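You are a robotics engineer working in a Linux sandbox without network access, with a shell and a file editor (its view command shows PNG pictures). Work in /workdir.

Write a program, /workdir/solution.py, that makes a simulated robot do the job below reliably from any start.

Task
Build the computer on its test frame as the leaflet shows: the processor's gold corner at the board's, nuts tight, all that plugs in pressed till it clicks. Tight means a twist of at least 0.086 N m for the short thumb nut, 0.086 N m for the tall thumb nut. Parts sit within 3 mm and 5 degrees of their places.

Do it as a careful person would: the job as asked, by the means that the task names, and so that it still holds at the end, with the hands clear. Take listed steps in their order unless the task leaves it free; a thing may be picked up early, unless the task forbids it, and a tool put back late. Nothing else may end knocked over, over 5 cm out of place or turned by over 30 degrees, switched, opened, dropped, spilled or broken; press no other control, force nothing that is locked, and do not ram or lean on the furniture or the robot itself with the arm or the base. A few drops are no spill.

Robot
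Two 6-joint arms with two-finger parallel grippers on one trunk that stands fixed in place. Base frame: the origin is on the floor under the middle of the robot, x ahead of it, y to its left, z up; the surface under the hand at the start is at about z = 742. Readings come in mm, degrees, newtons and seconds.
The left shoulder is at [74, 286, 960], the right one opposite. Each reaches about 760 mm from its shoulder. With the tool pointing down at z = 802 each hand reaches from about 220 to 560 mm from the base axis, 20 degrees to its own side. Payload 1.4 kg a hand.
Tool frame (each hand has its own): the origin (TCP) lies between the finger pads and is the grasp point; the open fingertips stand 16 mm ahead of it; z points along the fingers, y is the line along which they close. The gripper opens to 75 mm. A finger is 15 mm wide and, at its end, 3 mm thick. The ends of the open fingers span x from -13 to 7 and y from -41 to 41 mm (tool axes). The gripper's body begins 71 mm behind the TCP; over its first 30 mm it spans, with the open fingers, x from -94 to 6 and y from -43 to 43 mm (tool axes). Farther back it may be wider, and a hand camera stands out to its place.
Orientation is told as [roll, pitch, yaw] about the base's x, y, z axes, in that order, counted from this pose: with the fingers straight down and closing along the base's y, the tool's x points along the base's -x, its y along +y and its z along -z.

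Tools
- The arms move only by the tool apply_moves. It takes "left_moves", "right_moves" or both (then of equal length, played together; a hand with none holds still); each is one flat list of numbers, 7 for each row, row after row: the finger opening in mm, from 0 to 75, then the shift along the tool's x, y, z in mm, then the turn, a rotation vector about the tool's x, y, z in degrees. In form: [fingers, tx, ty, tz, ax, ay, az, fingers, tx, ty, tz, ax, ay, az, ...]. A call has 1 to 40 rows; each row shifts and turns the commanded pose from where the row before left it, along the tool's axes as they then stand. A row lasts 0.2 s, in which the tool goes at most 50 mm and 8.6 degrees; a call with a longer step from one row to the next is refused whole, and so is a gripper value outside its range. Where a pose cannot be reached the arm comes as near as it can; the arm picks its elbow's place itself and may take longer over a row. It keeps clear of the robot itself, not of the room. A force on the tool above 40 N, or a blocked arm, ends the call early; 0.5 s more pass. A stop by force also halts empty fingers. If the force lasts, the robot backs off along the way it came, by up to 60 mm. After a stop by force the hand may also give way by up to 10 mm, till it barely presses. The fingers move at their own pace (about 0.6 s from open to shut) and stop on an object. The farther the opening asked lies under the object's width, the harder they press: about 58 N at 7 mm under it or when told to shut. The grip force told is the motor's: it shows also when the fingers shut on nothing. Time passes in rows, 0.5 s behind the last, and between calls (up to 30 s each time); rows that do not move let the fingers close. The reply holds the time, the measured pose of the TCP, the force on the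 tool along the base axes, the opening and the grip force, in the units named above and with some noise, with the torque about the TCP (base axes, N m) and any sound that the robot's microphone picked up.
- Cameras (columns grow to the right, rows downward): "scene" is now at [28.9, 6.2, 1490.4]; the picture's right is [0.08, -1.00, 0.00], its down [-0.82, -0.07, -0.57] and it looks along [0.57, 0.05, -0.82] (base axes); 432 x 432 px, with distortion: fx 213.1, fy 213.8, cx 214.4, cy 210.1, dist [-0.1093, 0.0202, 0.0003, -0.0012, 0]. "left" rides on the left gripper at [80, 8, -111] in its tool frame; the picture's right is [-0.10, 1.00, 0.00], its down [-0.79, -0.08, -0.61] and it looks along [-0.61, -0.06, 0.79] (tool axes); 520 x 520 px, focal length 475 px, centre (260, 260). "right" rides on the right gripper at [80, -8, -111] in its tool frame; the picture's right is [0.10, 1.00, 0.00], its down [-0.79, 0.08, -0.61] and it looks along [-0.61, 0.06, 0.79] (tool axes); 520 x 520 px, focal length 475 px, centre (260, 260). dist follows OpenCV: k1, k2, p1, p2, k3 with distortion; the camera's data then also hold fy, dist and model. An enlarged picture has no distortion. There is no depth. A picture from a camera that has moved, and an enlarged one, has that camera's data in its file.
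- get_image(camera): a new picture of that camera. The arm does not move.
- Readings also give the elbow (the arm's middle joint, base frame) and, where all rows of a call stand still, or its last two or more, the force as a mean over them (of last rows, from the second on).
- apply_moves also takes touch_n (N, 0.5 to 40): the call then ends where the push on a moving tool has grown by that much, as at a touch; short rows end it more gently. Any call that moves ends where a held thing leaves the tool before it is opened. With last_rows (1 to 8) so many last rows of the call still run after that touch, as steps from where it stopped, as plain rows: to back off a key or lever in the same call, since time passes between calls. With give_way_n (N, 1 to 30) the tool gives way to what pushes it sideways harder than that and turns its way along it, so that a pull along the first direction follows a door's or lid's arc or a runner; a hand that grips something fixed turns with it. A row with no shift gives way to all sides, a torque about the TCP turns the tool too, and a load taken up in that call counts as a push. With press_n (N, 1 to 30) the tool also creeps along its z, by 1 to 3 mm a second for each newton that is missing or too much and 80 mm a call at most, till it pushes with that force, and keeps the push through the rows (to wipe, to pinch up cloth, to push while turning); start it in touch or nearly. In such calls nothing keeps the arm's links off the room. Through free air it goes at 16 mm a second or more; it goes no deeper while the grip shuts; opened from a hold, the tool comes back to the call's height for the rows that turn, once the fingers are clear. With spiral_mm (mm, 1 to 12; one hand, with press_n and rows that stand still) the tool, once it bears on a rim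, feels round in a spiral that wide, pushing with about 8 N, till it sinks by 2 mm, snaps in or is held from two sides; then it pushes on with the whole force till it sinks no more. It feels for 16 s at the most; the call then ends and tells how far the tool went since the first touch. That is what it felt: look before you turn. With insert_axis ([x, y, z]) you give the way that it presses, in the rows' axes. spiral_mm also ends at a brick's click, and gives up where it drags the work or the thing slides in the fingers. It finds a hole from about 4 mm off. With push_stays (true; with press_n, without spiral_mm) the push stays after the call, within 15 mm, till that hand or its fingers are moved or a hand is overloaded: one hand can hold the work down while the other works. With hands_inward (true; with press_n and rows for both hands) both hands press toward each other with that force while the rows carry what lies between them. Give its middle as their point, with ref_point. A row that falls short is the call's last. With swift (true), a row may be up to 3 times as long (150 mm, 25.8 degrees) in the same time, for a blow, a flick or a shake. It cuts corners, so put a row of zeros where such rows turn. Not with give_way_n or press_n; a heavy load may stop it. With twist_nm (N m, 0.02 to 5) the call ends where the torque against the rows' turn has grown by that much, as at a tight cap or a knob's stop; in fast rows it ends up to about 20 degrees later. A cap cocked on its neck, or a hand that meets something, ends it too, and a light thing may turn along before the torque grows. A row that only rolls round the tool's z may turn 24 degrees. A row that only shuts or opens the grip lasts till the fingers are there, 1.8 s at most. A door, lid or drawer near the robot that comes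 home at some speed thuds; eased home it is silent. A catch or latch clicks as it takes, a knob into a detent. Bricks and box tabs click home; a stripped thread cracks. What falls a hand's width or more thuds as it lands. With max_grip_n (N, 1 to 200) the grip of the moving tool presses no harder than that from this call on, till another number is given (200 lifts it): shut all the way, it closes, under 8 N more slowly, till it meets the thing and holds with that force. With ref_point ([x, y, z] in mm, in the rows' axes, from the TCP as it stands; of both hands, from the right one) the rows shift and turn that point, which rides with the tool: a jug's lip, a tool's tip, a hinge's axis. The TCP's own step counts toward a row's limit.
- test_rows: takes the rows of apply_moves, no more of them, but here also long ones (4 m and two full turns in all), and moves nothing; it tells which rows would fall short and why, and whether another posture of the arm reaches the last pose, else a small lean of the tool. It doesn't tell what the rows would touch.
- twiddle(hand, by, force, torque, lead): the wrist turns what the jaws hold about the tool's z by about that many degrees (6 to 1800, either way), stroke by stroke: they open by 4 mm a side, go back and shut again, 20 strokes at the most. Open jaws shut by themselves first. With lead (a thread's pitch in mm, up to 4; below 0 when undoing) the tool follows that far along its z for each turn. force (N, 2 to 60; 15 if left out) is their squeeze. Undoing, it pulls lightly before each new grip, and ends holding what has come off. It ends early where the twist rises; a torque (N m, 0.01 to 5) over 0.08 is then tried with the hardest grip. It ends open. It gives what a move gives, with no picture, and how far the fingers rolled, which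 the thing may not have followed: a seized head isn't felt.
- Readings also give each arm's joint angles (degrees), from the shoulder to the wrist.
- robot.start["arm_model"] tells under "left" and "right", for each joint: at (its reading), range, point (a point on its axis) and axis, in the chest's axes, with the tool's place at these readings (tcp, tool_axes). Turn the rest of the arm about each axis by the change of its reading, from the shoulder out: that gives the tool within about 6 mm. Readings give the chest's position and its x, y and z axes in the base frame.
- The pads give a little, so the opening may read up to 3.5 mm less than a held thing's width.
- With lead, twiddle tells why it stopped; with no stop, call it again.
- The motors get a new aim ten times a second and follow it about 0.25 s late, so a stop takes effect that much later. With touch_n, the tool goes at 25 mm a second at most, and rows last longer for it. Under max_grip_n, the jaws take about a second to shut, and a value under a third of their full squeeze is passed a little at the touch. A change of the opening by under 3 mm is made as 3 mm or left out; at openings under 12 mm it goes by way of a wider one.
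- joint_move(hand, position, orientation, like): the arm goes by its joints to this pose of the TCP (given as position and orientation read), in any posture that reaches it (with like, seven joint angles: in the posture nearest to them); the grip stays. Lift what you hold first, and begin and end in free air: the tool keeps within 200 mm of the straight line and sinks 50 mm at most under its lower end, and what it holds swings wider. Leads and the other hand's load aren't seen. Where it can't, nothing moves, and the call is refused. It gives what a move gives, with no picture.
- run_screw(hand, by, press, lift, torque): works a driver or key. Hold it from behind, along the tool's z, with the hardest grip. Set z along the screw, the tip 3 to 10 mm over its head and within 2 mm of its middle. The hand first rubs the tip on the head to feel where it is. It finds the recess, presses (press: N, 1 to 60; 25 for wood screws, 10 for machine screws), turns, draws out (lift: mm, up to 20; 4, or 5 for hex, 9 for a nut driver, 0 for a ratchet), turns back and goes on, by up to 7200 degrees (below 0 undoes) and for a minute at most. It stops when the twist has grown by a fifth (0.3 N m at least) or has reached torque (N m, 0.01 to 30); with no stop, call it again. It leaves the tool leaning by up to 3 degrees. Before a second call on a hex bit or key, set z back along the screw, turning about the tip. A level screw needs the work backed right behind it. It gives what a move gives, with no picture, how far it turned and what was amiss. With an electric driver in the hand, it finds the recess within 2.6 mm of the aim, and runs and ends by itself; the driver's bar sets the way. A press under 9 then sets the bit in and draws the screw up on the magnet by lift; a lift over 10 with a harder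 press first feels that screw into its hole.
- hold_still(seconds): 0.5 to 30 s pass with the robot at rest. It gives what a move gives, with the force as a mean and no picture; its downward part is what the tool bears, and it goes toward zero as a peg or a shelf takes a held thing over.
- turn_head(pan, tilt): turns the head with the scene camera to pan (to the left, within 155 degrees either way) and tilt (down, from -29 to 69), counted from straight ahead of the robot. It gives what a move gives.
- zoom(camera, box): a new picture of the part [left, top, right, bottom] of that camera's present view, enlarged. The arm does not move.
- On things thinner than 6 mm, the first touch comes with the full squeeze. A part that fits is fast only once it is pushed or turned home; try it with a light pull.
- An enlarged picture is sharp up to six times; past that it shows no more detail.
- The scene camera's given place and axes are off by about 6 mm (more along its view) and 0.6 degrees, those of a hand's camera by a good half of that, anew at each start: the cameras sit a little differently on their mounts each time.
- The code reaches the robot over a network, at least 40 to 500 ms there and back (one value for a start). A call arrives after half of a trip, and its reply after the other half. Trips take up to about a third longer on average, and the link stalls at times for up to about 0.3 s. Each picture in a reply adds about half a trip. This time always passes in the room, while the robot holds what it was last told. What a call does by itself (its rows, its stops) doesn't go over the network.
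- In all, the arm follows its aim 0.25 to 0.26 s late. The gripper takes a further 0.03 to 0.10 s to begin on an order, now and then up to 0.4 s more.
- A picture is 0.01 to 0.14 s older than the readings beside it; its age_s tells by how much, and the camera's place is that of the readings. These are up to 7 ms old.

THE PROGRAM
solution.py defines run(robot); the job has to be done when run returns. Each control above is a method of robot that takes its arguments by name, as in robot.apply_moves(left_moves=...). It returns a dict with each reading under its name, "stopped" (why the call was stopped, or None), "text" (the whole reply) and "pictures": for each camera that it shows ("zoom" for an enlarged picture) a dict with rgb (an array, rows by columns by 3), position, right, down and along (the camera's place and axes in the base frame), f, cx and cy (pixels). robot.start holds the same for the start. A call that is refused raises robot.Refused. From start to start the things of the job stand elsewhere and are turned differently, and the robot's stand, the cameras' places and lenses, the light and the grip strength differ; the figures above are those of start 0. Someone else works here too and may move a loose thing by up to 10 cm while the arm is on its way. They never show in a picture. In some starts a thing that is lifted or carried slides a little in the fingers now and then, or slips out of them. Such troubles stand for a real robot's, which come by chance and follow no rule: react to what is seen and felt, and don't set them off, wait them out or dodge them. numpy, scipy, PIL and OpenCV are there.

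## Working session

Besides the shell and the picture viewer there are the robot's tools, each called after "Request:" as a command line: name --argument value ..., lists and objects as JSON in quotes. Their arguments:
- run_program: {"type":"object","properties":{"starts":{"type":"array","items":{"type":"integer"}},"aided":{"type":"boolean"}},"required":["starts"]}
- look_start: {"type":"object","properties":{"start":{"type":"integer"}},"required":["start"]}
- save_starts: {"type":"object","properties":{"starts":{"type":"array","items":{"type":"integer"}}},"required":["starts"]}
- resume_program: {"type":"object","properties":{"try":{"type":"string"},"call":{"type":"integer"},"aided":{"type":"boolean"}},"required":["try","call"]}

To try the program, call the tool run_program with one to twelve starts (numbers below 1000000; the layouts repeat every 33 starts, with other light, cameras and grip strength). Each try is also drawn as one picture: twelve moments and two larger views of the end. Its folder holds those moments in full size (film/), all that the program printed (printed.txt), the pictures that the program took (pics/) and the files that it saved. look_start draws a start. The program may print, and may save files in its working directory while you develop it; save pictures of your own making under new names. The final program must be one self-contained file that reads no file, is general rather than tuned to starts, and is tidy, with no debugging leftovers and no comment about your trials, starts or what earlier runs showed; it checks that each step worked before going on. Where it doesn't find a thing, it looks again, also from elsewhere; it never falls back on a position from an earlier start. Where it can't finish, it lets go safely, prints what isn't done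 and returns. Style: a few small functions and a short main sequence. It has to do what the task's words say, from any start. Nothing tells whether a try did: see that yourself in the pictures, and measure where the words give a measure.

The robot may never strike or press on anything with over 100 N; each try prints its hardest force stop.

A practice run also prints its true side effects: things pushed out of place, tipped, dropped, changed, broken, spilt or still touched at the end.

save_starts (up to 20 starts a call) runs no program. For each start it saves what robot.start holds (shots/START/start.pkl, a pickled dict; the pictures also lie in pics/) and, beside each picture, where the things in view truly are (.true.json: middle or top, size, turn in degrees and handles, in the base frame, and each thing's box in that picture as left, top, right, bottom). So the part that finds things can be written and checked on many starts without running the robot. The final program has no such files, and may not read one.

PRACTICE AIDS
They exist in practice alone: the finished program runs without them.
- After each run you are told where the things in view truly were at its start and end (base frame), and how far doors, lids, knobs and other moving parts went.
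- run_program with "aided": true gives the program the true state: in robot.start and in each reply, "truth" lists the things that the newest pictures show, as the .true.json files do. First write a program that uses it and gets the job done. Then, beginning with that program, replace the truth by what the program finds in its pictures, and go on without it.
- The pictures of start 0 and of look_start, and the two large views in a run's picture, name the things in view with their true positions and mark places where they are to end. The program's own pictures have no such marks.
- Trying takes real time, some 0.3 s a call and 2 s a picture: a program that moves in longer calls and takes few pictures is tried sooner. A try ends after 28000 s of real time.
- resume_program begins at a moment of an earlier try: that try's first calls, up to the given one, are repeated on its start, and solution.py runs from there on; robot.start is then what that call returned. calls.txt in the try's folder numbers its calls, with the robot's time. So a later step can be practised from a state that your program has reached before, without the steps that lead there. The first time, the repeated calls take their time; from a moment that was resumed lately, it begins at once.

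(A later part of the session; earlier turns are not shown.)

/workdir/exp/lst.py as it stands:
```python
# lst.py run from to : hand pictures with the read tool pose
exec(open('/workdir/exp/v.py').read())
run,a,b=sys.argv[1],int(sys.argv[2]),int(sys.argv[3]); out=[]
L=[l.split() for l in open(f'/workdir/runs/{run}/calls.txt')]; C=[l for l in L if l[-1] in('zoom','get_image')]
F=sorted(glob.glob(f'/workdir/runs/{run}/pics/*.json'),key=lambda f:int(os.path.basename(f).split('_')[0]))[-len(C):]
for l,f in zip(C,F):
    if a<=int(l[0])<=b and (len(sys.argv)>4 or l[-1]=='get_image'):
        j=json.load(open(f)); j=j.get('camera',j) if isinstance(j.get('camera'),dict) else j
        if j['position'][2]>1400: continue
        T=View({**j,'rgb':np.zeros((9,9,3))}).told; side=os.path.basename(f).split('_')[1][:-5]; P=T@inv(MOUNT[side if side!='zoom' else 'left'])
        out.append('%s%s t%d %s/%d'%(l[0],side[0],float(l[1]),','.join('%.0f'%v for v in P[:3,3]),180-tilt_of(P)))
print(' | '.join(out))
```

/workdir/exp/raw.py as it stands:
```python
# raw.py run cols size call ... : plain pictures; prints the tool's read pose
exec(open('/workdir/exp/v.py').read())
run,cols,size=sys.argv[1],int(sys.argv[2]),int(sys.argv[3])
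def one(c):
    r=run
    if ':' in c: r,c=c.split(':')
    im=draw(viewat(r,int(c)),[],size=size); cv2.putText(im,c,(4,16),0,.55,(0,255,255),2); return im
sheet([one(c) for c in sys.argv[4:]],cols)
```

View /tmp/m.png

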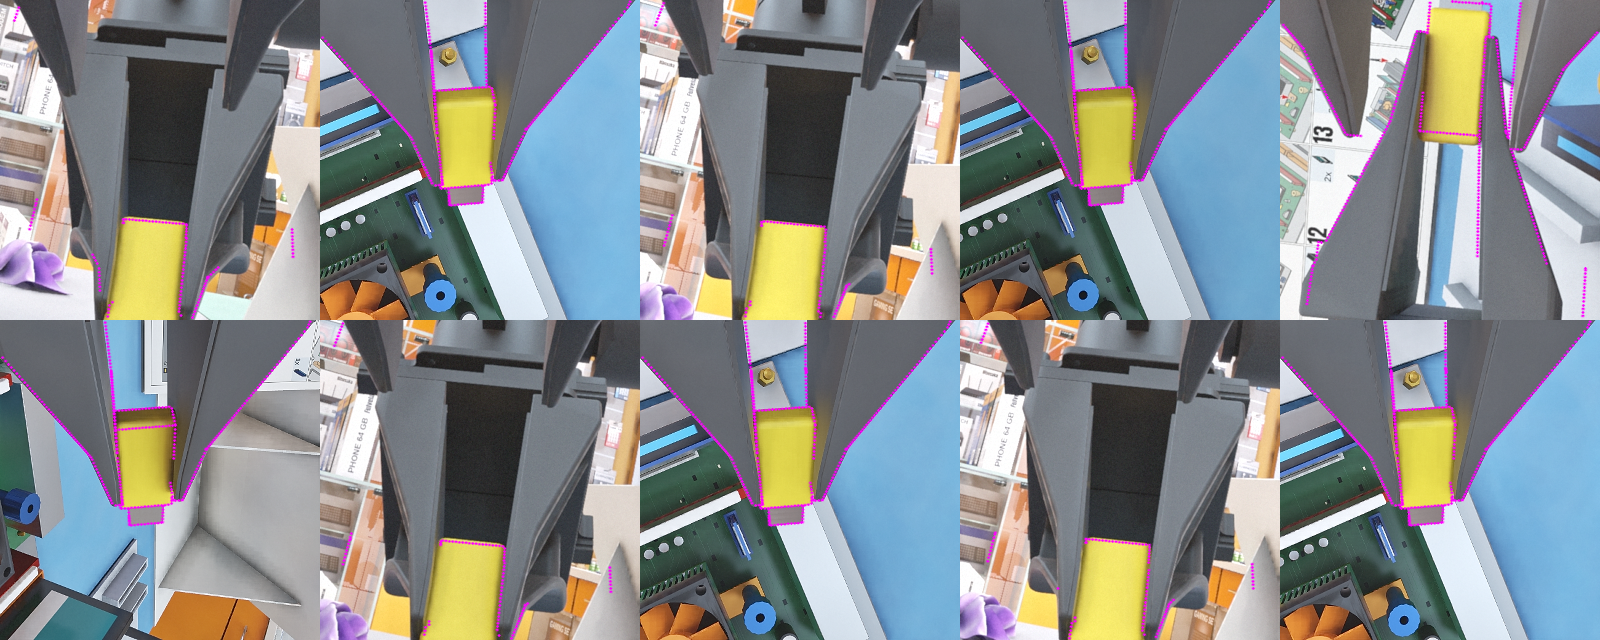

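```bash
cd /workdir; python exp/lst.py 039_start21 330 800; echo; python exp/lst.py 039_start25 1130 1550; echo; python exp/lst.py 039_start20 1000 1543; grep -n joint runs/039_start2[05]/calls.txt runs/039_start29/calls.txt; python exp/lst.py 039_start29 200 298;  python exp/lst.py 039_start26 88 100; python exp/lst.py 039_start31 50 130
```

```text
335r t738 365,-47,807/13 | 337l t747 376,150,931/33 | 405r t860 550,-116,789/7 | 413r t874 528,-110,805/17 | 416r t881 553,-137,804/22 | 420r t895 548,-118,791/2 | 431r t909 371,-49,807/2 | 433l t919 371,113,846/55 | 456l t954 254,169,816/4 | 459l t960 276,147,802/27 | 463l t978 272,176,808/14 | 495r t1033 423,-81,813/13 | 497l t1042 423,73,847/56 | 562r t1134 420,-80,814/16 | 564l t1144 388,67,850/55 | 650r t1288 355,105,798/19 | 659l t1311 358,98,825/4 | 662l t1318 356,133,817/23 | 666l t1331 351,107,808/10 | 692r t1375 421,-81,816/13 | 694l t1385 424,72,851/55 | 711l t1414 384,197,825/13 | 721l t1426 419,-13,831/14 | 723r t1433 257,-115,927/28 | 739l t1461 383,252,814/3 | 749l t1473 303,-22,825/4 | 751r t1479 144,-133,1042/31 | 769r t1512 475,-283,830/4 | 780r t1527 368,7,830/3 | 782l t1535 382,163,845/54 | 800r t1569 475,-333,829/5

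1168l t2679 319,-170,833/28 | 1170r t2688 277,-360,932/31 | 1256r t2826 336,-185,952/29 | 1258r t2833 290,2,934/18 | 1260r t2841 390,-346,944/28 | 1281r t2903 360,-292,791/23 | 1289r t2919 370,-301,815/21 | 1292r t2929 349,-327,798/40 | 1296r t2941 362,-294,798/22 | 1323l t2999 315,-159,841/27 | 1325r t3007 285,-318,842/54 | 1356r t3094 374,-382,792/17 | 1364r t3109 368,-384,812/2 | 1367r t3116 344,-415,797/40 | 1371r t3131 370,-384,797/14 | 1399l t3187 316,-170,834/28 | 1401r t3197 280,-359,930/31 | 1473r t3327 683,-387,891/47 | 1487r t3349 525,60,854/49 | 1489l t3357 331,69,942/28 | 1514r t3404 680,-438,901/43 | 1527r t3424 517,-223,867/44 | 1529l t3435 514,-36,957/33 | 1548r t3472 343,-292,944/20

1010l t1877 331,113,929/19 | 1012l t1883 306,-23,910/36 | 1014l t1891 381,369,936/20 | 1017r t1902 339,-21,946/29 | 1019r t1910 485,-182,871/40 | 1021r t1919 428,-86,866/38 | 1024r t1929 506,-10,862/33 | 1026r t1930 503,-12,843/33 | 1039r t1954 505,-9,830/33 | 1052r t1982 505,-10,829/33 | 1065r t2011 505,-10,830/33 | 1079r t2039 504,-9,828/33 | 1089l t2063 483,413,812/1 | 1092l t2070 466,382,809/21 | 1096l t2079 486,410,800/35 | 1106l t2093 527,83,817/48 | 1108r t2102 390,60,896/42 | 1131l t2133 521,69,853/25 | 1133l t2134 525,66,844/26 | 1147l t2157 523,67,826/25 | 1160l t2183 522,67,826/25 | 1173l t2210 522,67,826/25 | 1187l t2238 522,67,825/25 | 1207r t2277 338,-352,827/1 | 1210r t2284 374,-318,819/34 | 1213r t2300 339,-343,824/33 | 1222r t2312 509,32,850/31 | 1224l t2319 387,107,875/53 | 1243r t2369 531,-281,864/7 | 1274l t2415 376,-170,796/30 | 1284r t2436 317,-214,919/1 | 1287r t2442 409,-305,891/19 | 1292l t2464 372,-176,808/31 | 1321r t2510 602,2,843/52 | 1323l t2518 418,40,944/31 | 1341r t2548 405,-358,956/22 | 1344r t2554 446,-186,886/48 | 1348r t2565 541,-350,874/16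 | 1357r t2577 358,68,856/17 | 1359l t2582 205,212,1008/32 | 1379r t2612 667,-192,903/37 | 1394r t2627 395,3,872/37 | 1396l t2633 370,145,999/15 | 1412r t2655 667,-235,893/36 | 1424r t2668 418,83,882/37 | 1426l t2674 322,192,1001/16 | 1442l t2703 475,231,839/35 | 1453l t2715 422,155,830/35 | 1455r t2724 208,133,923/41 | 1473r t2758 685,-294,894/41 | 1485r t2770 597,-103,838/41 | 1487l t2779 435,9,919/42 | 1511r t2817 684,-352,909/42 | 1522r t2833 318,-29,842/42 | 1524l t2840 153,58,947/31 | 1541r t2864 299,-43,949/22
runs/039_start20/calls.txt:922:922 1729.3 s joint_move
runs/039_start20/calls.txt:995:995 1860.9 s joint_move
runs/039_start25/calls.txt:1091:1091 2528.9 s joint_move
runs/039_start25/calls.txt:1164:1164 2660.6 s joint_move
runs/039_start25/calls.txt:1239:1239 2793.9 s joint_move
runs/039_start25/calls.txt:1334:1334 3023.7 s joint_move
runs/039_start25/calls.txt:1468:1468 3305.3 s joint_move
runs/039_start29/calls.txt:247:247 517.0 s joint_move
runs/039_start29/calls.txt:265:265 540.5 s joint_move
runs/039_start29/calls.txt:283:283 563.9 s joint_move
211l t432 427,88,793/16 | 226l t471 427,87,792/17 | 237l t492 333,158,812/3 | 240l t500 319,127,805/23 | 298l t580 353,-40,1000/19
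88l t217 470,246,819/5 | 90l t219 467,246,792/5 | 94r t230 494,72,823/40 | 96r t232 491,77,803/41
58l t163 520,275,823/2 | 60l t164 517,274,797/2 | 65r t177 509,98,820/44 | 67r t179 505,99,798/45 | 119l t254 608,438,818/27 | 130l t269 447,203,813/27
```

```bash
cd /workdir; python exp/lst.py 039_start20 850 1000 z | sed 's/ t[0-9]*//g'; echo; python exp/lst.py 039_start25 1000 1100 | sed 's/ t[0-9]*//g'; python exp/lst.py 039_start25 1100 1170 | sed 's/ t[0-9]*//g'; python exp/raw.py 039_start21 5 320 345 346 375 376 398 510 511 535 536 556 039_start25:1180 039_start25:1181 039_start25:1200 039_start25:1215 039_start25:1235 039_start20:900 039_start20:901 039_start20:915 039_start20:985 039_start20:990
```

```text
851r 505,-10,857/33 | 853r 503,-11,844/33 | 866r 505,-10,829/33 | 879r 505,-10,830/33 | 892r 504,-10,830/33 | 906r 504,-10,830/33 | 937r 504,-11,860/33 | 939r 503,-11,844/33 | 951r 504,-10,830/33 | 964r 504,-9,830/33 | 978r 505,-9,829/33

1006l 478,146,840/28 | 1017l 320,-169,833/28 | 1019r 286,-320,844/53 | 1095l 316,-169,834/28 | 1097r 283,-317,847/53
1168l 319,-170,833/28 | 1170r 277,-360,932/31
```

View /tmp/m.png

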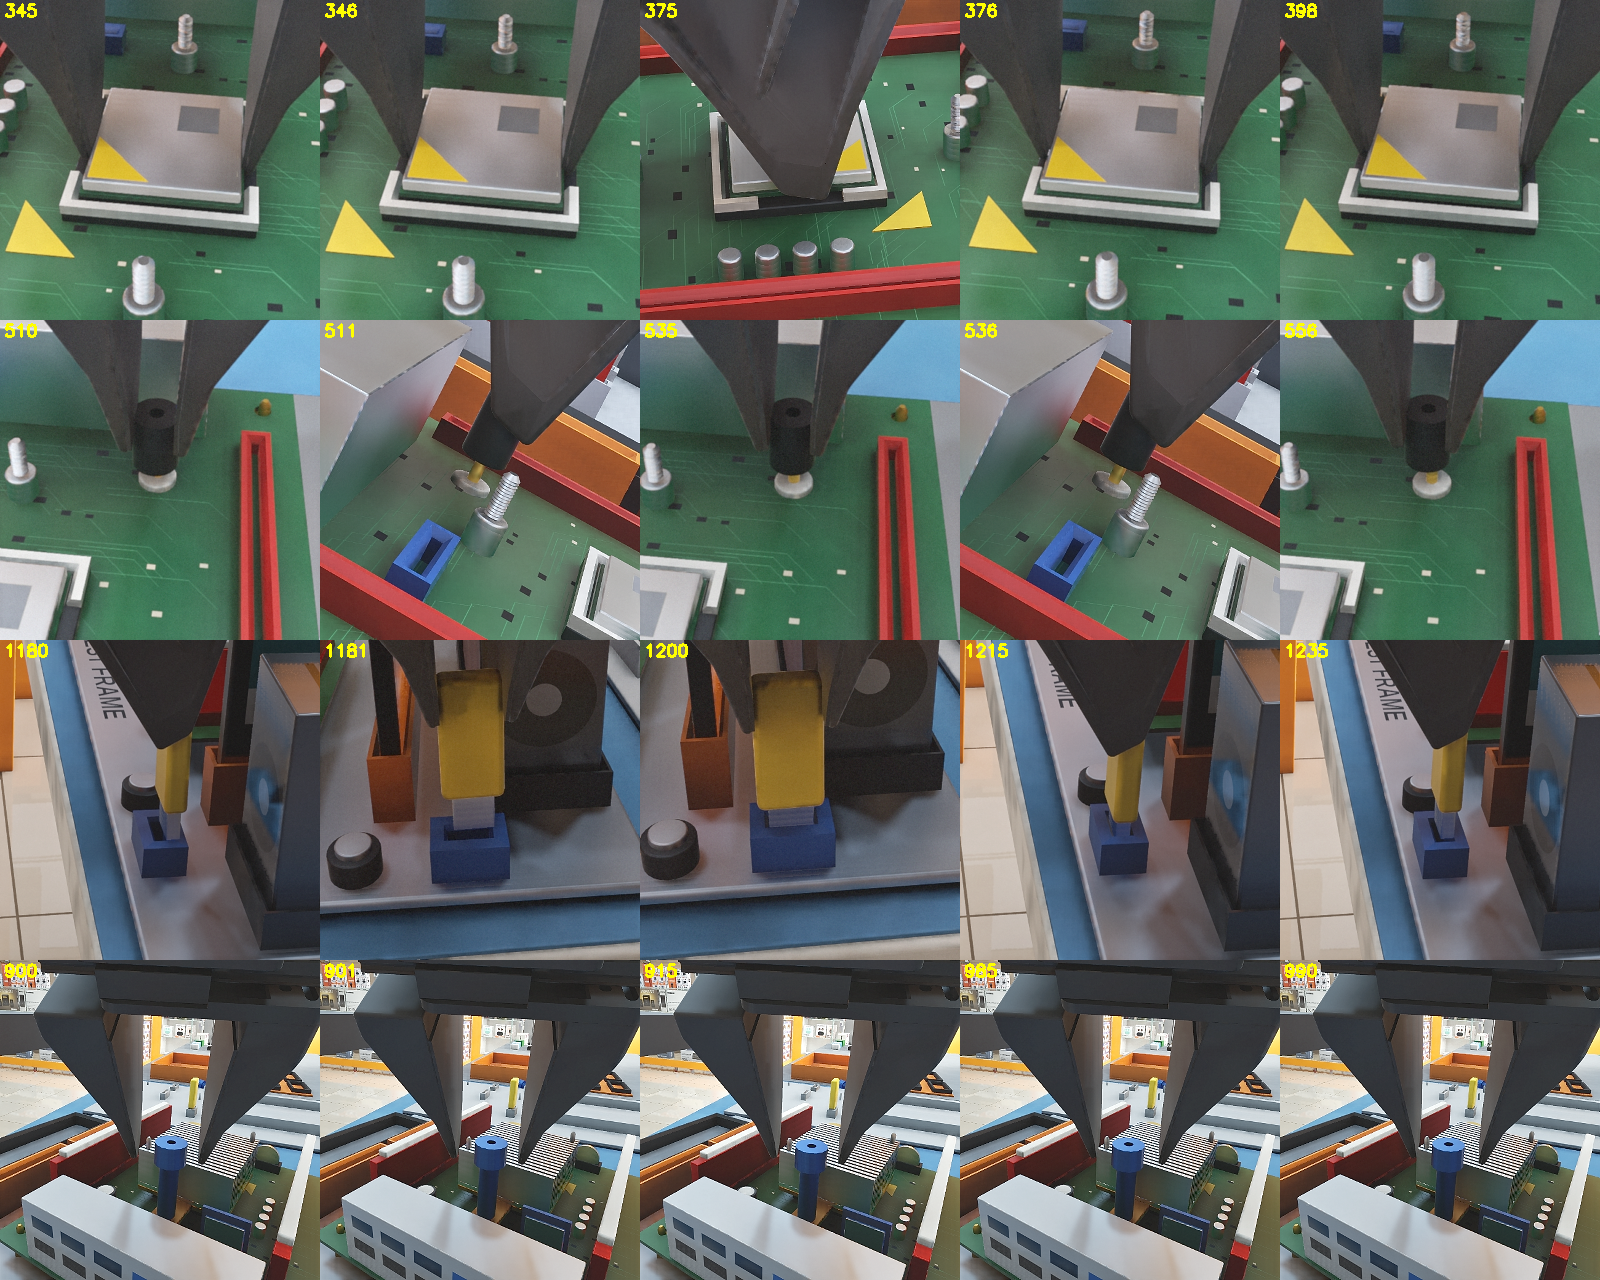

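```bash
cd /workdir; grep -l test_rows exp/*.py runs/*/solution.py; sed -n '1019,1092p' runs/039_start25/calls.txt | awk '{printf "%s:%.1f%s ", $1,$2-p,substr($4,1,1); p=$2}'; echo; sed -n '236,284p' runs/039_start29/calls.txt | awk '{printf "%s:%.1f%s ", $1,$2-p,substr($4,1,1); p=$2}'; echo; for f in $(grep -l test_rows runs/*/solution.py); do head -c 900 $(dirname $f)/printed.txt; ls $(dirname $f); done
```

```text
exp/e3.py
exp/p1.py
exp/r4.py
exp/r7.py
runs/010_start4/solution.py
runs/017_start0/solution.py
runs/026_start0/solution.py
runs/026_start1/solution.py
runs/026_start2/solution.py
runs/026_start3/solution.py
runs/033_start0/solution.py
runs/033_start1/solution.py
runs/033_start2/solution.py
runs/033_start3/solution.py
1019:2404.9g 1020:1.8z 1021:0.7z 1022:3.8a 1023:0.5z 1024:0.7z 1025:4.7a 1026:0.5z 1027:0.8z 1028:3.8a 1029:1.8a 1030:0.5z 1031:0.7z 1032:4.9a 1033:0.5z 1034:0.7z 1035:3.3a 1036:1.8a 1037:0.4z 1038:0.8z 1039:4.5a 1040:0.4z 1041:0.8z 1042:3.7a 1043:1.8a 1044:0.5z 1045:0.8z 1046:3.5a 1047:0.5z 1048:0.7z 1049:3.9a 1050:1.2a 1051:1.4a 1052:2.2a 1053:0.4z 1054:0.8z 1055:3.6a 1056:1.8a 1057:0.5z 1058:0.7z 1059:4.4a 1060:0.5z 1061:0.7z 1062:3.7a 1063:1.8a 1064:0.5z 1065:0.7z 1066:4.4a 1067:0.5z 1068:0.7z 1069:4.0a 1070:1.2a 1071:1.8a 1072:0.5z 1073:0.7z 1074:3.5a 1075:0.5z 1076:0.7z 1077:3.7a 1078:1.2a 1079:1.2a 1080:2.2a 1081:0.5z 1082:0.7z 1083:4.4a 1084:0.5z 1085:0.7z 1086:4.5a 1087:0.5z 1088:0.7z 1089:3.2a 1090:1.6a 1091:1.2j 1092:1.6a 
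236:492.7a 237:0.2g 238:0.5z 239:6.7a 240:0.2g 241:0.5z 242:7.3a 243:5.0a 244:0.8a 245:0.9a 246:1.4a 247:0.8j 248:5.6a 249:0.2z 250:0.2z 251:0.2z 252:0.2z 253:0.2z 254:0.2z 255:0.2z 256:0.3z 257:0.2z 258:0.2z 259:0.2z 260:0.2z 261:11.5a 262:0.8a 263:0.9a 264:1.4a 265:0.8j 266:5.6a 267:0.2z 268:0.2z 269:0.2z 270:0.2z 271:0.3z 272:0.3z 273:0.2z 274:0.2z 275:0.2z 276:0.2z 277:0.2z 278:0.2z 279:11.2a 280:0.9a 281:0.8a 282:1.4a 283:0.9j 284:5.6a 
{'stopped': None, 'text': "left hand would fall short: row 2 (row 2: the arm would meet the robot's body; short by 115.0 mm and 0.0 degrees; no clear posture reaches the last pose from here)", 'left hand would fall short': "row 2 (row 2: the arm would meet the robot's body; short by 115.0 mm and 0.0 degrees; no clear posture reaches the last pose from here)", 'truth': [{'name': 'test frame', 'centre': [582.0, 9.0, 758.0], 'size': [310.0, 220.0, 33.0], 'yaw': -86.0, 'tilt': 0, 'foot_top_z': [742.0, 775.0]}, {'name': 'main board', 'centre': [636.0, 289.0, 779.0], 'size': [170.0, 170.0, 35.0], 'yaw': -90.0, 'tilt': 0, 'foot_top_z': [762.0, 797.0]}, {'name': 'processor', 'centre': [405.0, 235.0, 758.0], 'size': [38.0, 38.0, 4.0], 'yaw': 0.0, 'tilt': 0, 'foot_top_z': [756.0, 760.0]}, {'name': 'finned cooler', 'centre': [372.0, -214.0, 765.0], 'size': [58.0, 106.0, 35.0], 'yaw': 169.0, 'tilt':calls.txt
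film.png
log.pkl
printed.txt
res.pkl
solution.py
right hand would fall short: row 6, 7, 8, 9 (row 6: the arm would meet the robot's body; short by 23.0 mm and 4.0 degrees; another posture of the arm reaches the last pose)
every row is in reach
calls.txt
film.png
meet.pkl
printed.txt
solution.py
trace.txt
left hand would fall short: row 30, 31, 32, 33, 34, 35, 36, 37, 38, 39 (row 30: the arm would meet the robot's body; short by 6.0 mm and 0.0 degrees; no clear posture reaches the last pose from here)
left hand would fall short: row 22, 23, 24, 25, 26, 27, 28, 29, 30, 31, 32, 33, 34, 35, 36, 37, 38, 39 (row 22: the arm would meet the robot's body; short by 8.0 mm and 0.0 degrees; no clear posture reaches the last pose from here)
body.pkl
calls.txt
film.png
printed.txt
solution.py
trace.txt
left hand would fall short: row 30, 31, 32, 33, 34, 35, 36, 37, 38, 39 (row 30: the arm would meet the robot's body; short by 8.0 mm and 0.0 degrees; no clear posture reaches the last pose from here)
left hand would fall short: row 31, 32, 33, 34, 35, 36, 37, 38, 39 (row 31: the arm would meet the robot's body; short by 5.0 mm and 0.0 degrees; no clear posture reaches the last pose from here; it does with the tool turned by [-10.0, 11.0, 0.0] degrees about the base axes)
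body.pkl
calls.txt
film.png
printed.txt
solution.py
trace.txt
every row is in reach
left hand would fall short: row 24, 25, 26, 27, 28, 29, 30, 31, 32, 33, 34, 35, 36, 37, 38 (row 24: the arm would meet the robot's body; short by 6.0 mm and 0.0 degrees; no clear posture reaches the last pose from here)
body.pkl
calls.txt
film.png
printed.txt
solution.py
trace.txt
left hand would fall short: row 36, 37, 38, 39 (row 36: the arm would meet the robot's body; short by 7.0 mm and 0.0 degrees; no clear posture reaches the last pose from here)
left hand would fall short: row 26, 27, 28, 29, 30, 31, 32, 33, 34, 35, 36, 37, 38, 39 (row 26: the arm would meet the robot's body; short by 4.0 mm and 0.0 degrees; no clear posture reaches the last pose from here)
body.pkl
calls.txt
film.png
printed.txt
solution.py
trace.txt
left hand would fall short: row 39, 40 (row 39: the arm would meet the robot's body; short by 4.0 mm and 0.0 degrees; no clear posture reaches the last pose from here; it does with the tool turned by [2.0, 15.0, -1.0] degrees about the base axes)
right hand would fall short: row 7, 8, 9, 10, 11, 12, 13, 14, 15, 16, 17, 18, 19, 20, 21, 22, 23, 24, 25, 26, 27, 28, 29, 30, 31, 32, 33, 34, 35, 36, 37, 38, 39, 40 (row 7: the arm would meet the robot's body; short by 26.0 mm and 3.0 degrees; no clear posture reaches the last pose from here)
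every row is in reach
700 148.65000000223517
calls.txt
film.png
printed.txt
probe.pkl
solution.py
trace.txt
left hand would fall short: row 31, 32, 33, 34, 35, 36, 37, 38, 39, 40 (row 31: the arm would meet the robot's body; short by 5.0 mm and 0.0 degrees; no clear posture reaches the last pose from here; it does with the tool turned by [-13.0, 5.0, 6.0] degrees about the base axes)
every row is in reach
every row is in reach
700 271.9399999976158
calls.txt
film.png
printed.txt
probe.pkl
solution.py
trace.txt
every row is in reach
every row is in reach
left hand would fall short: row 29, 30, 31, 32, 33, 34, 35, 36, 37, 38, 39, 40 (row 29: the arm would meet the robot's body; short by 4.0 mm and 0.0 degrees; no clear posture reaches the last pose from here)
700 209.23000000044703
calls.txt
film.png
printed.txt
probe.pkl
solution.py
trace.txt
left hand would fall short: row 34, 35, 36, 37, 38, 39, 40 (row 34: the arm would meet the robot's body; short by 6.0 mm and 0.0 degrees; no clear posture reaches the last pose from here)
right hand would fall short: row 28, 29, 30, 31, 32, 33, 34, 35, 36, 37, 38, 39, 40 (row 28: the arm would meet the robot's body; short by 3.0 mm and 0.0 degrees; no clear posture reaches the last pose from here)
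left hand would fall short: row 39, 40 (row 39: the arm would meet the robot's body; short by 4.0 mm and 0.0 degrees; no clear posture reaches the last pose from here; it does with the tool turned by [-13.0, 2.0, -6.0] degrees about the base axes)
700 133.0
calls.txt
film.png
printed.txt
probe.pkl
solution.py
trace.txt
```

```bash
cd /workdir; wc -l src/*.py; cat src/60_arm.py src/65_bench.py
```

```text
   125 src/10_geom.py
    78 src/20_models.py
    92 src/25_parts.py
   208 src/30_vision.py
    56 src/40_kin.py
   227 src/50_world.py
   183 src/55_search.py
    85 src/57_room.py
   156 src/60_arm.py
   163 src/65_bench.py
    81 src/70_find.py
   340 src/75_plan.py
   343 src/80_skills.py
   159 src/85_fit.py
    88 src/90_main.py
  2384 total


# ---------------------------------------------------------------- moving the arms

class Trouble(Exception):
    """A step did not go as planned."""


class Arm(Hand):
    """A hand that can be moved. Its aim, the commanded joints, has to lead the joints by a bias, by their drag and for its load."""

    def __init__(self, bench, side):
        super().__init__(bench.world, side)
        self.bench, self.load, self.opening, self.checks, self.misses, self.adrift = bench, None, 75., 0, 0, False
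        self.read(bench.robot.start)
        self.aim, self.bias, self.drag, self.vague = self.joints, np.zeros(6), np.zeros(6), 9.

    def read(self, reply):
        reading = shift(*reply[self.side + '_position'])
        reading[:3, :3] = Rotation.from_euler('xyz', reply[self.side + '_orientation'], degrees=True).as_matrix() * [-1, 1, -1]
        self.take(reading)
        self.gap = reply[self.side + '_finger_gap']

    def other(self):
        return next(arm for arm in self.bench.arms if arm is not self)

    def tip(self):
        return apply(self.pose(), TIP * Z)

    def dots(self):
        """Points on the gripper and on its load."""
        if not self.load:
            return np.concatenate(hand_dots(self.opening))
        return np.concatenate([*hand_dots(self.gap), apply(self.load.local, self.load.kind.dots)])

    def steps(self, aims, pace=1.):
        """The aims with enough between them that each is one row from the one before."""
        found, last = [], self.aim
        for aim in np.clip(aims, RANGES[:, 0] + 1, RANGES[:, 1] - 1):
            step = jacobian(self.side, last) @ (aim - last) / pace
            count = int(max(norm(step[:3]) / 40, norm(step[3:]) / 8.1, abs(aim - last).max() / 12 / pace)) + 1
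            found += list(np.linspace(last, aim, count + 1)[1:])
            last = aim
        return found

    def rows(self, aims):
        poses = chain(self.side, np.array([self.aim, *aims]))[0]
        return [round(float(v), 4) for step in inv(poses[:-1]) @ poses[1:] for v in (self.opening, *step[:3, 3], *turn_of(step))]

    def follow(self, aims, expected=None, **options):
        return self.bench.play({self: self.steps(aims, 2.5 if options.get('swift') else 1)}, expected, **options)

    def grip(self, opening, force=200):
        self.opening = opening
        self.follow([self.aim], max_grip_n=force)

    def release(self):
        self.load = None
        self.grip(self.opening or opening_for(self.gap + 1))

    def line(self, *poses):
        """The joints along the straight ways from pose to pose."""
        found = [self.pose()]
        for pose in poses:
            start, step = found[-1], step_to(found[-1], pose)
            count = int(max(norm(step[:3]) / 15, norm(step[3:]) / 5)) + 1
            found += [about(start[:3, 3], step * (k + 1) / count) @ start for k in range(count)]
        return self.joints_at(np.array(found[1:]))

    def holding(self, joints):
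        """The aim that holds the arm, with its load, at these joints."""
        if not self.load:
            return joints + self.bias
        middle = apply(chain(self.side, joints)[0] @ self.load.local, self.load.kind.middle)
        return joints + self.bias + lead(self.side, joints, self.load.kind.weight * Z, middle)

    def led(self, way):
        """The aims that bring the joints along a way."""
        aims = []
        for last, joints in zip([self.joints, *way], way):
            self.drag = np.where(abs(joints - last) > .03, DRAG * np.sign(joints - last), self.drag)
            aims.append(self.holding(joints) + self.drag)
        return aims

    def move(self, way, first=(), **options):
        """Leads the joints along a way, after some first aims, and learns the bias from where they stop."""
        start = self.place()
        self.follow([*first, *self.led(way)], **options)
        self.vague += .25 + (norm(self.place() - start) / 70) ** 2
        self.vague /= self.vague + 1
        self.bias = (self.bias + self.vague * (self.aim - self.drag - self.holding(self.joints))).clip(-9, 9)

    def glide(self, *poses):
        self.move(self.line(*poses))

    def reach(self, pose, within, times=3):
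        """Glides to a pose, again if the fingertips are not within so many mm of their place."""
        for _ in range(times):
            if norm(apply(pose, TIP * Z) - self.tip()) > within:
                self.glide(pose)

    def land(self, poses, force, point):
        """Glides through the poses and at the last presses straight down with a force, at a point."""
        aims = self.led(self.line(*poses))
        self.follow(aims + [aims[-1] + lead(self.side, self.joints, -share * force * Z, point) for share in (0, .5, 1)])

    def push(self, pose, force, point):
        """Pushes with a force at a point, as if the hand were to stay in this pose. Tells whether the arm could."""
        aim = self.holding(self.joints_at(pose)) + lead(self.side, self.joints, force, point)
        reply = self.follow(np.linspace(self.aim, aim, 5)[1:], 'out of reach|stopped')
        return not reply['stopped'] and 'out of reach' not in reply['text']

    def lift(self, height):
        """Goes straight up, also with a new load, and there sets the robot's commanded pose anew if it may be off."""
        out = way_out(apply(self.pose(), self.dots()))
        if out[0, 3] > 2:
            self.move(self.line(shift(z=10) @ self.pose(), shift(z=10) @ out @ self.pose()), expected='out of reach')
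        goal = shift(z=height) @ self.pose()
        for _ in range(4):
            self.vague += 9
            self.move(self.line(goal), expected='out of reach')
            if self.place()[2] > goal[2, 3] - max(8, height / 4):
                break
        else:
            raise Trouble(f'the {self.side} hand is caught')
        if self.adrift:
            aim, pose, self.adrift = self.joints, chain(self.side, self.joints)[0], False
            angles = Rotation.from_matrix(pose[:3, :3] * [-1, 1, -1]).as_euler('xyz', degrees=True)
            self.bench.call('joint_move', hand=self.side, position=pose[:3, 3].tolist(), orientation=angles.tolist(),
                            like=np.insert(aim, 2, 0).tolist())
            self.aim, self.bias = aim, self.bias + aim - self.holding(self.joints)

    def route(self, pose):
        """The joints on a way up, over everything and down to a pose."""
        goal, heights = self.joints_at(pose), self.bench.heights(self.load, *self.bench.arms)
        poses = np.array([self.pose_at(q) for q in np.linspace(self.joints, goal, int(abs(goal - self.joints).max() / 3) + 3)])
        room = min(20 + self.load.kind.size / 6, 42) if self.load else 20
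        height = poses[:, 2, 3] + np.maximum(room - heights.headroom(poses, self.dots(), 18), 10 - heights.wrist_room(self, poses)).clip(0)
        poses[:, 2, 3] = np.minimum(np.maximum.accumulate(height), np.maximum.accumulate(height[::-1])[::-1])
        over = self.joints_at(poses)
        over = np.r_[over[:1], over[:-1:2], over[-1:], over[-1:]]
        down = [shift(z=z) @ pose for z in np.arange(0, max(poses[-1, 2, 3] - pose[2, 3], 1), 25)[::-1]]
        return np.clip(np.r_[self.line(poses[0]), over, self.joints_at(np.array(down))], RANGES[:, 0] + 3, RANGES[:, 1] - 3)

    def travel(self, pose):
        if not self.load and self.gap > self.opening + 9:
            self.grip(self.opening)
        self.vague += 2
        self.move(self.route(pose))
        if self.load:
            self.load.loosen((.5, .1, .5, .3, 1, .3), self.pose(), self.place())

    def park(self):
        pose = shift(150, 520 * SIDE[self.side], 1000) @ turn(z=40 * SIDE[self.side]) @ OVER
        if norm(pose[:3, 3] - self.place()) > 40:
            self.travel(pose)


# ---------------------------------------------------------------- the bench: the robot and all that it knows

class Part(Thing):
    """One part of the computer. It has no shape in the world while it is not known where it is."""

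    def __init__(self, world, kind):
        super().__init__(world, kind.name, None)
        self.kind, self.stray, self.fitted, self.missed = kind, True, False, []

    def holder(self):
        return self.parent if isinstance(self.parent, Hand) else None

    def put(self, parent, local, doubt, stray=False):
        self.settle(parent, local, doubt)
        self.solids, self.stray = self.kind.solids, stray

    def unsettle(self):
        super().unsettle()
        if not self.holder() and self.kind is not BOARD:
            self.loosen((2, 2, 1.5, 4, 4, 4))

    def middle(self):
        return apply(self.pose(), self.kind.middle)

    def turn_round(self, views, margin=.22):
        """Corrects the part's pose if its colours show that it is the other way round. Tells whether they do."""
        scene, pose = self.world.bodies([self]), self.pose()
        for twin in self.kind.twins:
            votes = sum((favour(view, scene, self.solids, pose, pose @ twin) for view in views), [])
            note('  twin', len(votes), sum(votes) / (len(votes) + 45))
            if sum(votes) / (len(votes) + 45) > margin:
                self.local, margin = inv(self.base()) @ pose @ twin, sum(votes) / (len(votes) + 45)
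        return not np.allclose(pose, self.pose())

    def level(self):
        """Turns a round part that lies about its own axis, so that its y is level."""
        up = self.pose()[2, :3]
        if len(self.kind.turns) > 4 and abs(up[2]) < .9:
            self.local = self.local @ turn(z=np.degrees(np.arctan2(up[1], up[0])))


class Bench:
    def __init__(self, robot):
        self.robot, self.world, self.clicks, self.attempt = robot, World(), 0, 0
        self.arms = [Arm(self, side) for side in SIDE]
        self.head, self.table, self.frame, *self.trays = (
            Thing(self.world, name, None) for name in ('head', 'table', 'frame', 'left tray', 'right tray'))
        self.chest, self.parts = Thing(self.world, 'chest', CHEST), []
        for tray, homes in zip(self.trays, (LEFT_HOMES, RIGHT_HOMES)):
            for kind, home in homes:
                self.parts.append(Part(self.world, kind))
                self.parts[-1].settle(tray, home, (1, 1, .3, .1, .1, .5) if kind in (BOARD, PROCESSOR) else (.7, 1, .4, .7, 2.5, 1))
                self.parts[-1].stray = False
        self.parts += [Part(self.world, kind) for kind in STRAYS]
        self.board = self.parts[0]
        self.lenses = {name: {**picture, 'size': len(picture['rgb'])} for name, picture in robot.start['pictures'].items()}

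    def call(self, name, **arguments):
        reply = getattr(self.robot, name)(**arguments)
        for arm in self.arms if 'left_position' in reply else ():
            arm.read(reply)
        words = re.findall(r'\w+', reply.get('text', ''))
        self.clicks += ('snap' in words) - ('pop' in words)
        return reply

    def play(self, aims, expected=None, **options):
        """Leads one arm or both through their aims. Raises Trouble if the robot stops early or falls short, unless that is expected."""
        count = max(map(len, aims.values()))
        aims = {arm: list(way) + [way[-1]] * (count - len(way)) for arm, way in aims.items()}
        for first in range(0, count, 40):
            rows = {arm.side + '_moves': arm.rows(way[first:first + 40]) for arm, way in aims.items()}
            reply = self.call('apply_moves', **rows, **options)
            short = re.search(r'out of reach.*?row (\d+)', reply['text'])
            for arm, way in aims.items():
                arm.aim = way[first:first + (int(short[1]) if short else 40)][-1]
                arm.adrift |= bool(short or reply['stopped'])
                if reply['stopped']:
                    arm.aim, arm.bias, arm.vague = arm.joints, np.zeros(6), 9.
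                    arm.adrift = 'now the measured one' not in reply['text']
            self.check_loads()
            if short or reply['stopped']:
                if expected and re.search(expected, reply['text']):
                    break
                raise Trouble(reply['stopped'] or 'a pose was out of reach')
        return reply

    def check_loads(self):
        """Raises Trouble if a part has slipped out of a hand, and then takes it to lie right below."""
        for arm in self.arms:
            if arm.load and arm.gap < .8:
                part, arm.load = arm.load, None
                fall = self.heights(part, self.chest, *self.arms).headroom(part.pose()[None], part.kind.feet, -2)[0]
                part.put(None, shift(z=-fall) @ part.pose(), (3,) * 6, stray=True)
                raise Trouble(f'the {part.name} has slipped out of the hand')

    def heights(self, *without):
        return Heights(self.world.bodies(without))

    def face_table(self):
        self.call('turn_head', pan=0, tilt=60)
        self.head.settle(None, self.picture().told, (5, 5, 8, .6, .6, .6))

    def picture(self, arm=None, points=None):
        """A view of a hand's camera (the head's if none), enlarged round these points if there are any."""
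        name, camera = (arm.side, arm.camera) if arm else ('scene', self.head)
        if points is None:
            view = View(self.call('get_image', camera=name)['pictures'][name], camera)
        else:
            view = View(self.call('zoom', camera=name, box=self.box_round(name, camera, points))['pictures']['zoom'], camera)
        if arm:
            arm.take(view.told @ inv(MOUNT[name]))
        view.pose = camera.pose()
        return view

    def pixels_of(self, name, camera, points):
        lens, local = self.lenses[name], apply(inv(camera.pose()), points)
        flat, (k1, k2, *_) = local[:, :2] / np.maximum(local[:, 2:], 1), lens.get('dist', (0, 0))
        square = (flat ** 2).sum(1, keepdims=True)
        return [lens['cx'], lens['cy']] + lens['f'] * flat * (1 + k1 * square + k2 * square ** 2), lens['size']

    def box_round(self, name, camera, points):
        pixels, size = self.pixels_of(name, camera, points)
        pixels = pixels.clip(0, size)
        least = size / 2 * max(self.lenses[name]['f'] / norm(points.mean(0) - camera.place()) / 6.5, .18)
        half = min(max(np.ptp(pixels, axis=0).max() / 2 + size / 25, least), size / 2)
        centre = np.clip((pixels.min(0) + pixels.max(0)) / 2, half, size - half)
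        return [float(v) for v in np.r_[centre - half, centre + half]]

    def look(self, arm):
        """Learns from the large things in a hand camera's view where the camera is, and where they are. Gives the view."""
        view, hands = self.picture(arm), [body for hand in self.arms for body in hand.bodies()]
        found = [self.world.observe(thing, view)[0] for thing in (self.frame, self.board, *self.trays) if thing.solids
                 and not isinstance(thing.parent, Arm) and len(outline(view, thing.bodies(), hands)[0]) > 150]
        arm.misses = 0 if any(found) else arm.misses + (False in found)
        if arm.misses == 2:
            raise Trouble(f'the {arm.side} hand has lost its bearings')
        if not arm.load and arm.gap > 14 and arm.checks < 6:
            arm.checks += any(self.world.observe(arm, view))
        return view

    def examine(self, arms, part, parent=None, seat=None):
        """Fits a part to an enlarged picture from each arm, after the parent if that has a seat for it. Gives the views that show the part."""
        points = apply(part.pose(), part.kind.points)
        if parent:
            points = np.r_[points, apply(parent.pose() @ seat, grid(-25, 26, -25, 26, 50))]
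        views = [self.picture(arm, points) for arm in arms]
        for arm, view in zip(arms, views):
            if parent and False in self.world.observe(parent, view, whole=self.frame, least=.17):
                arm.unsettle()
        return list(itertools.compress(views, self.world.observe(part, *views)))

    def overview(self):
        """A sharp view of the whole table from the head."""
        (low, high), pictures = np.sort(self.pixels_of('scene', self.head, grid(165, 790, -580, 600, 20, TABLE_TOP))[0], 0)[[0, -1]], []
        size = self.lenses['scene']['size']
        side = max(size / 6, (high[1] - low[1]) / 2 + 4)
        for left in np.linspace(low[0], high[0] - side, int((high[0] - low[0]) / (side - 8)) + 1).clip(0, size - side):
            for top in (low[1], high[1] - side):
                box = [float(v) for v in (left, top, left + side, top + side)]
                pictures.append(self.call('zoom', camera='scene', box=box)['pictures']['zoom'])
        return mosaic(pictures, self.head)
```

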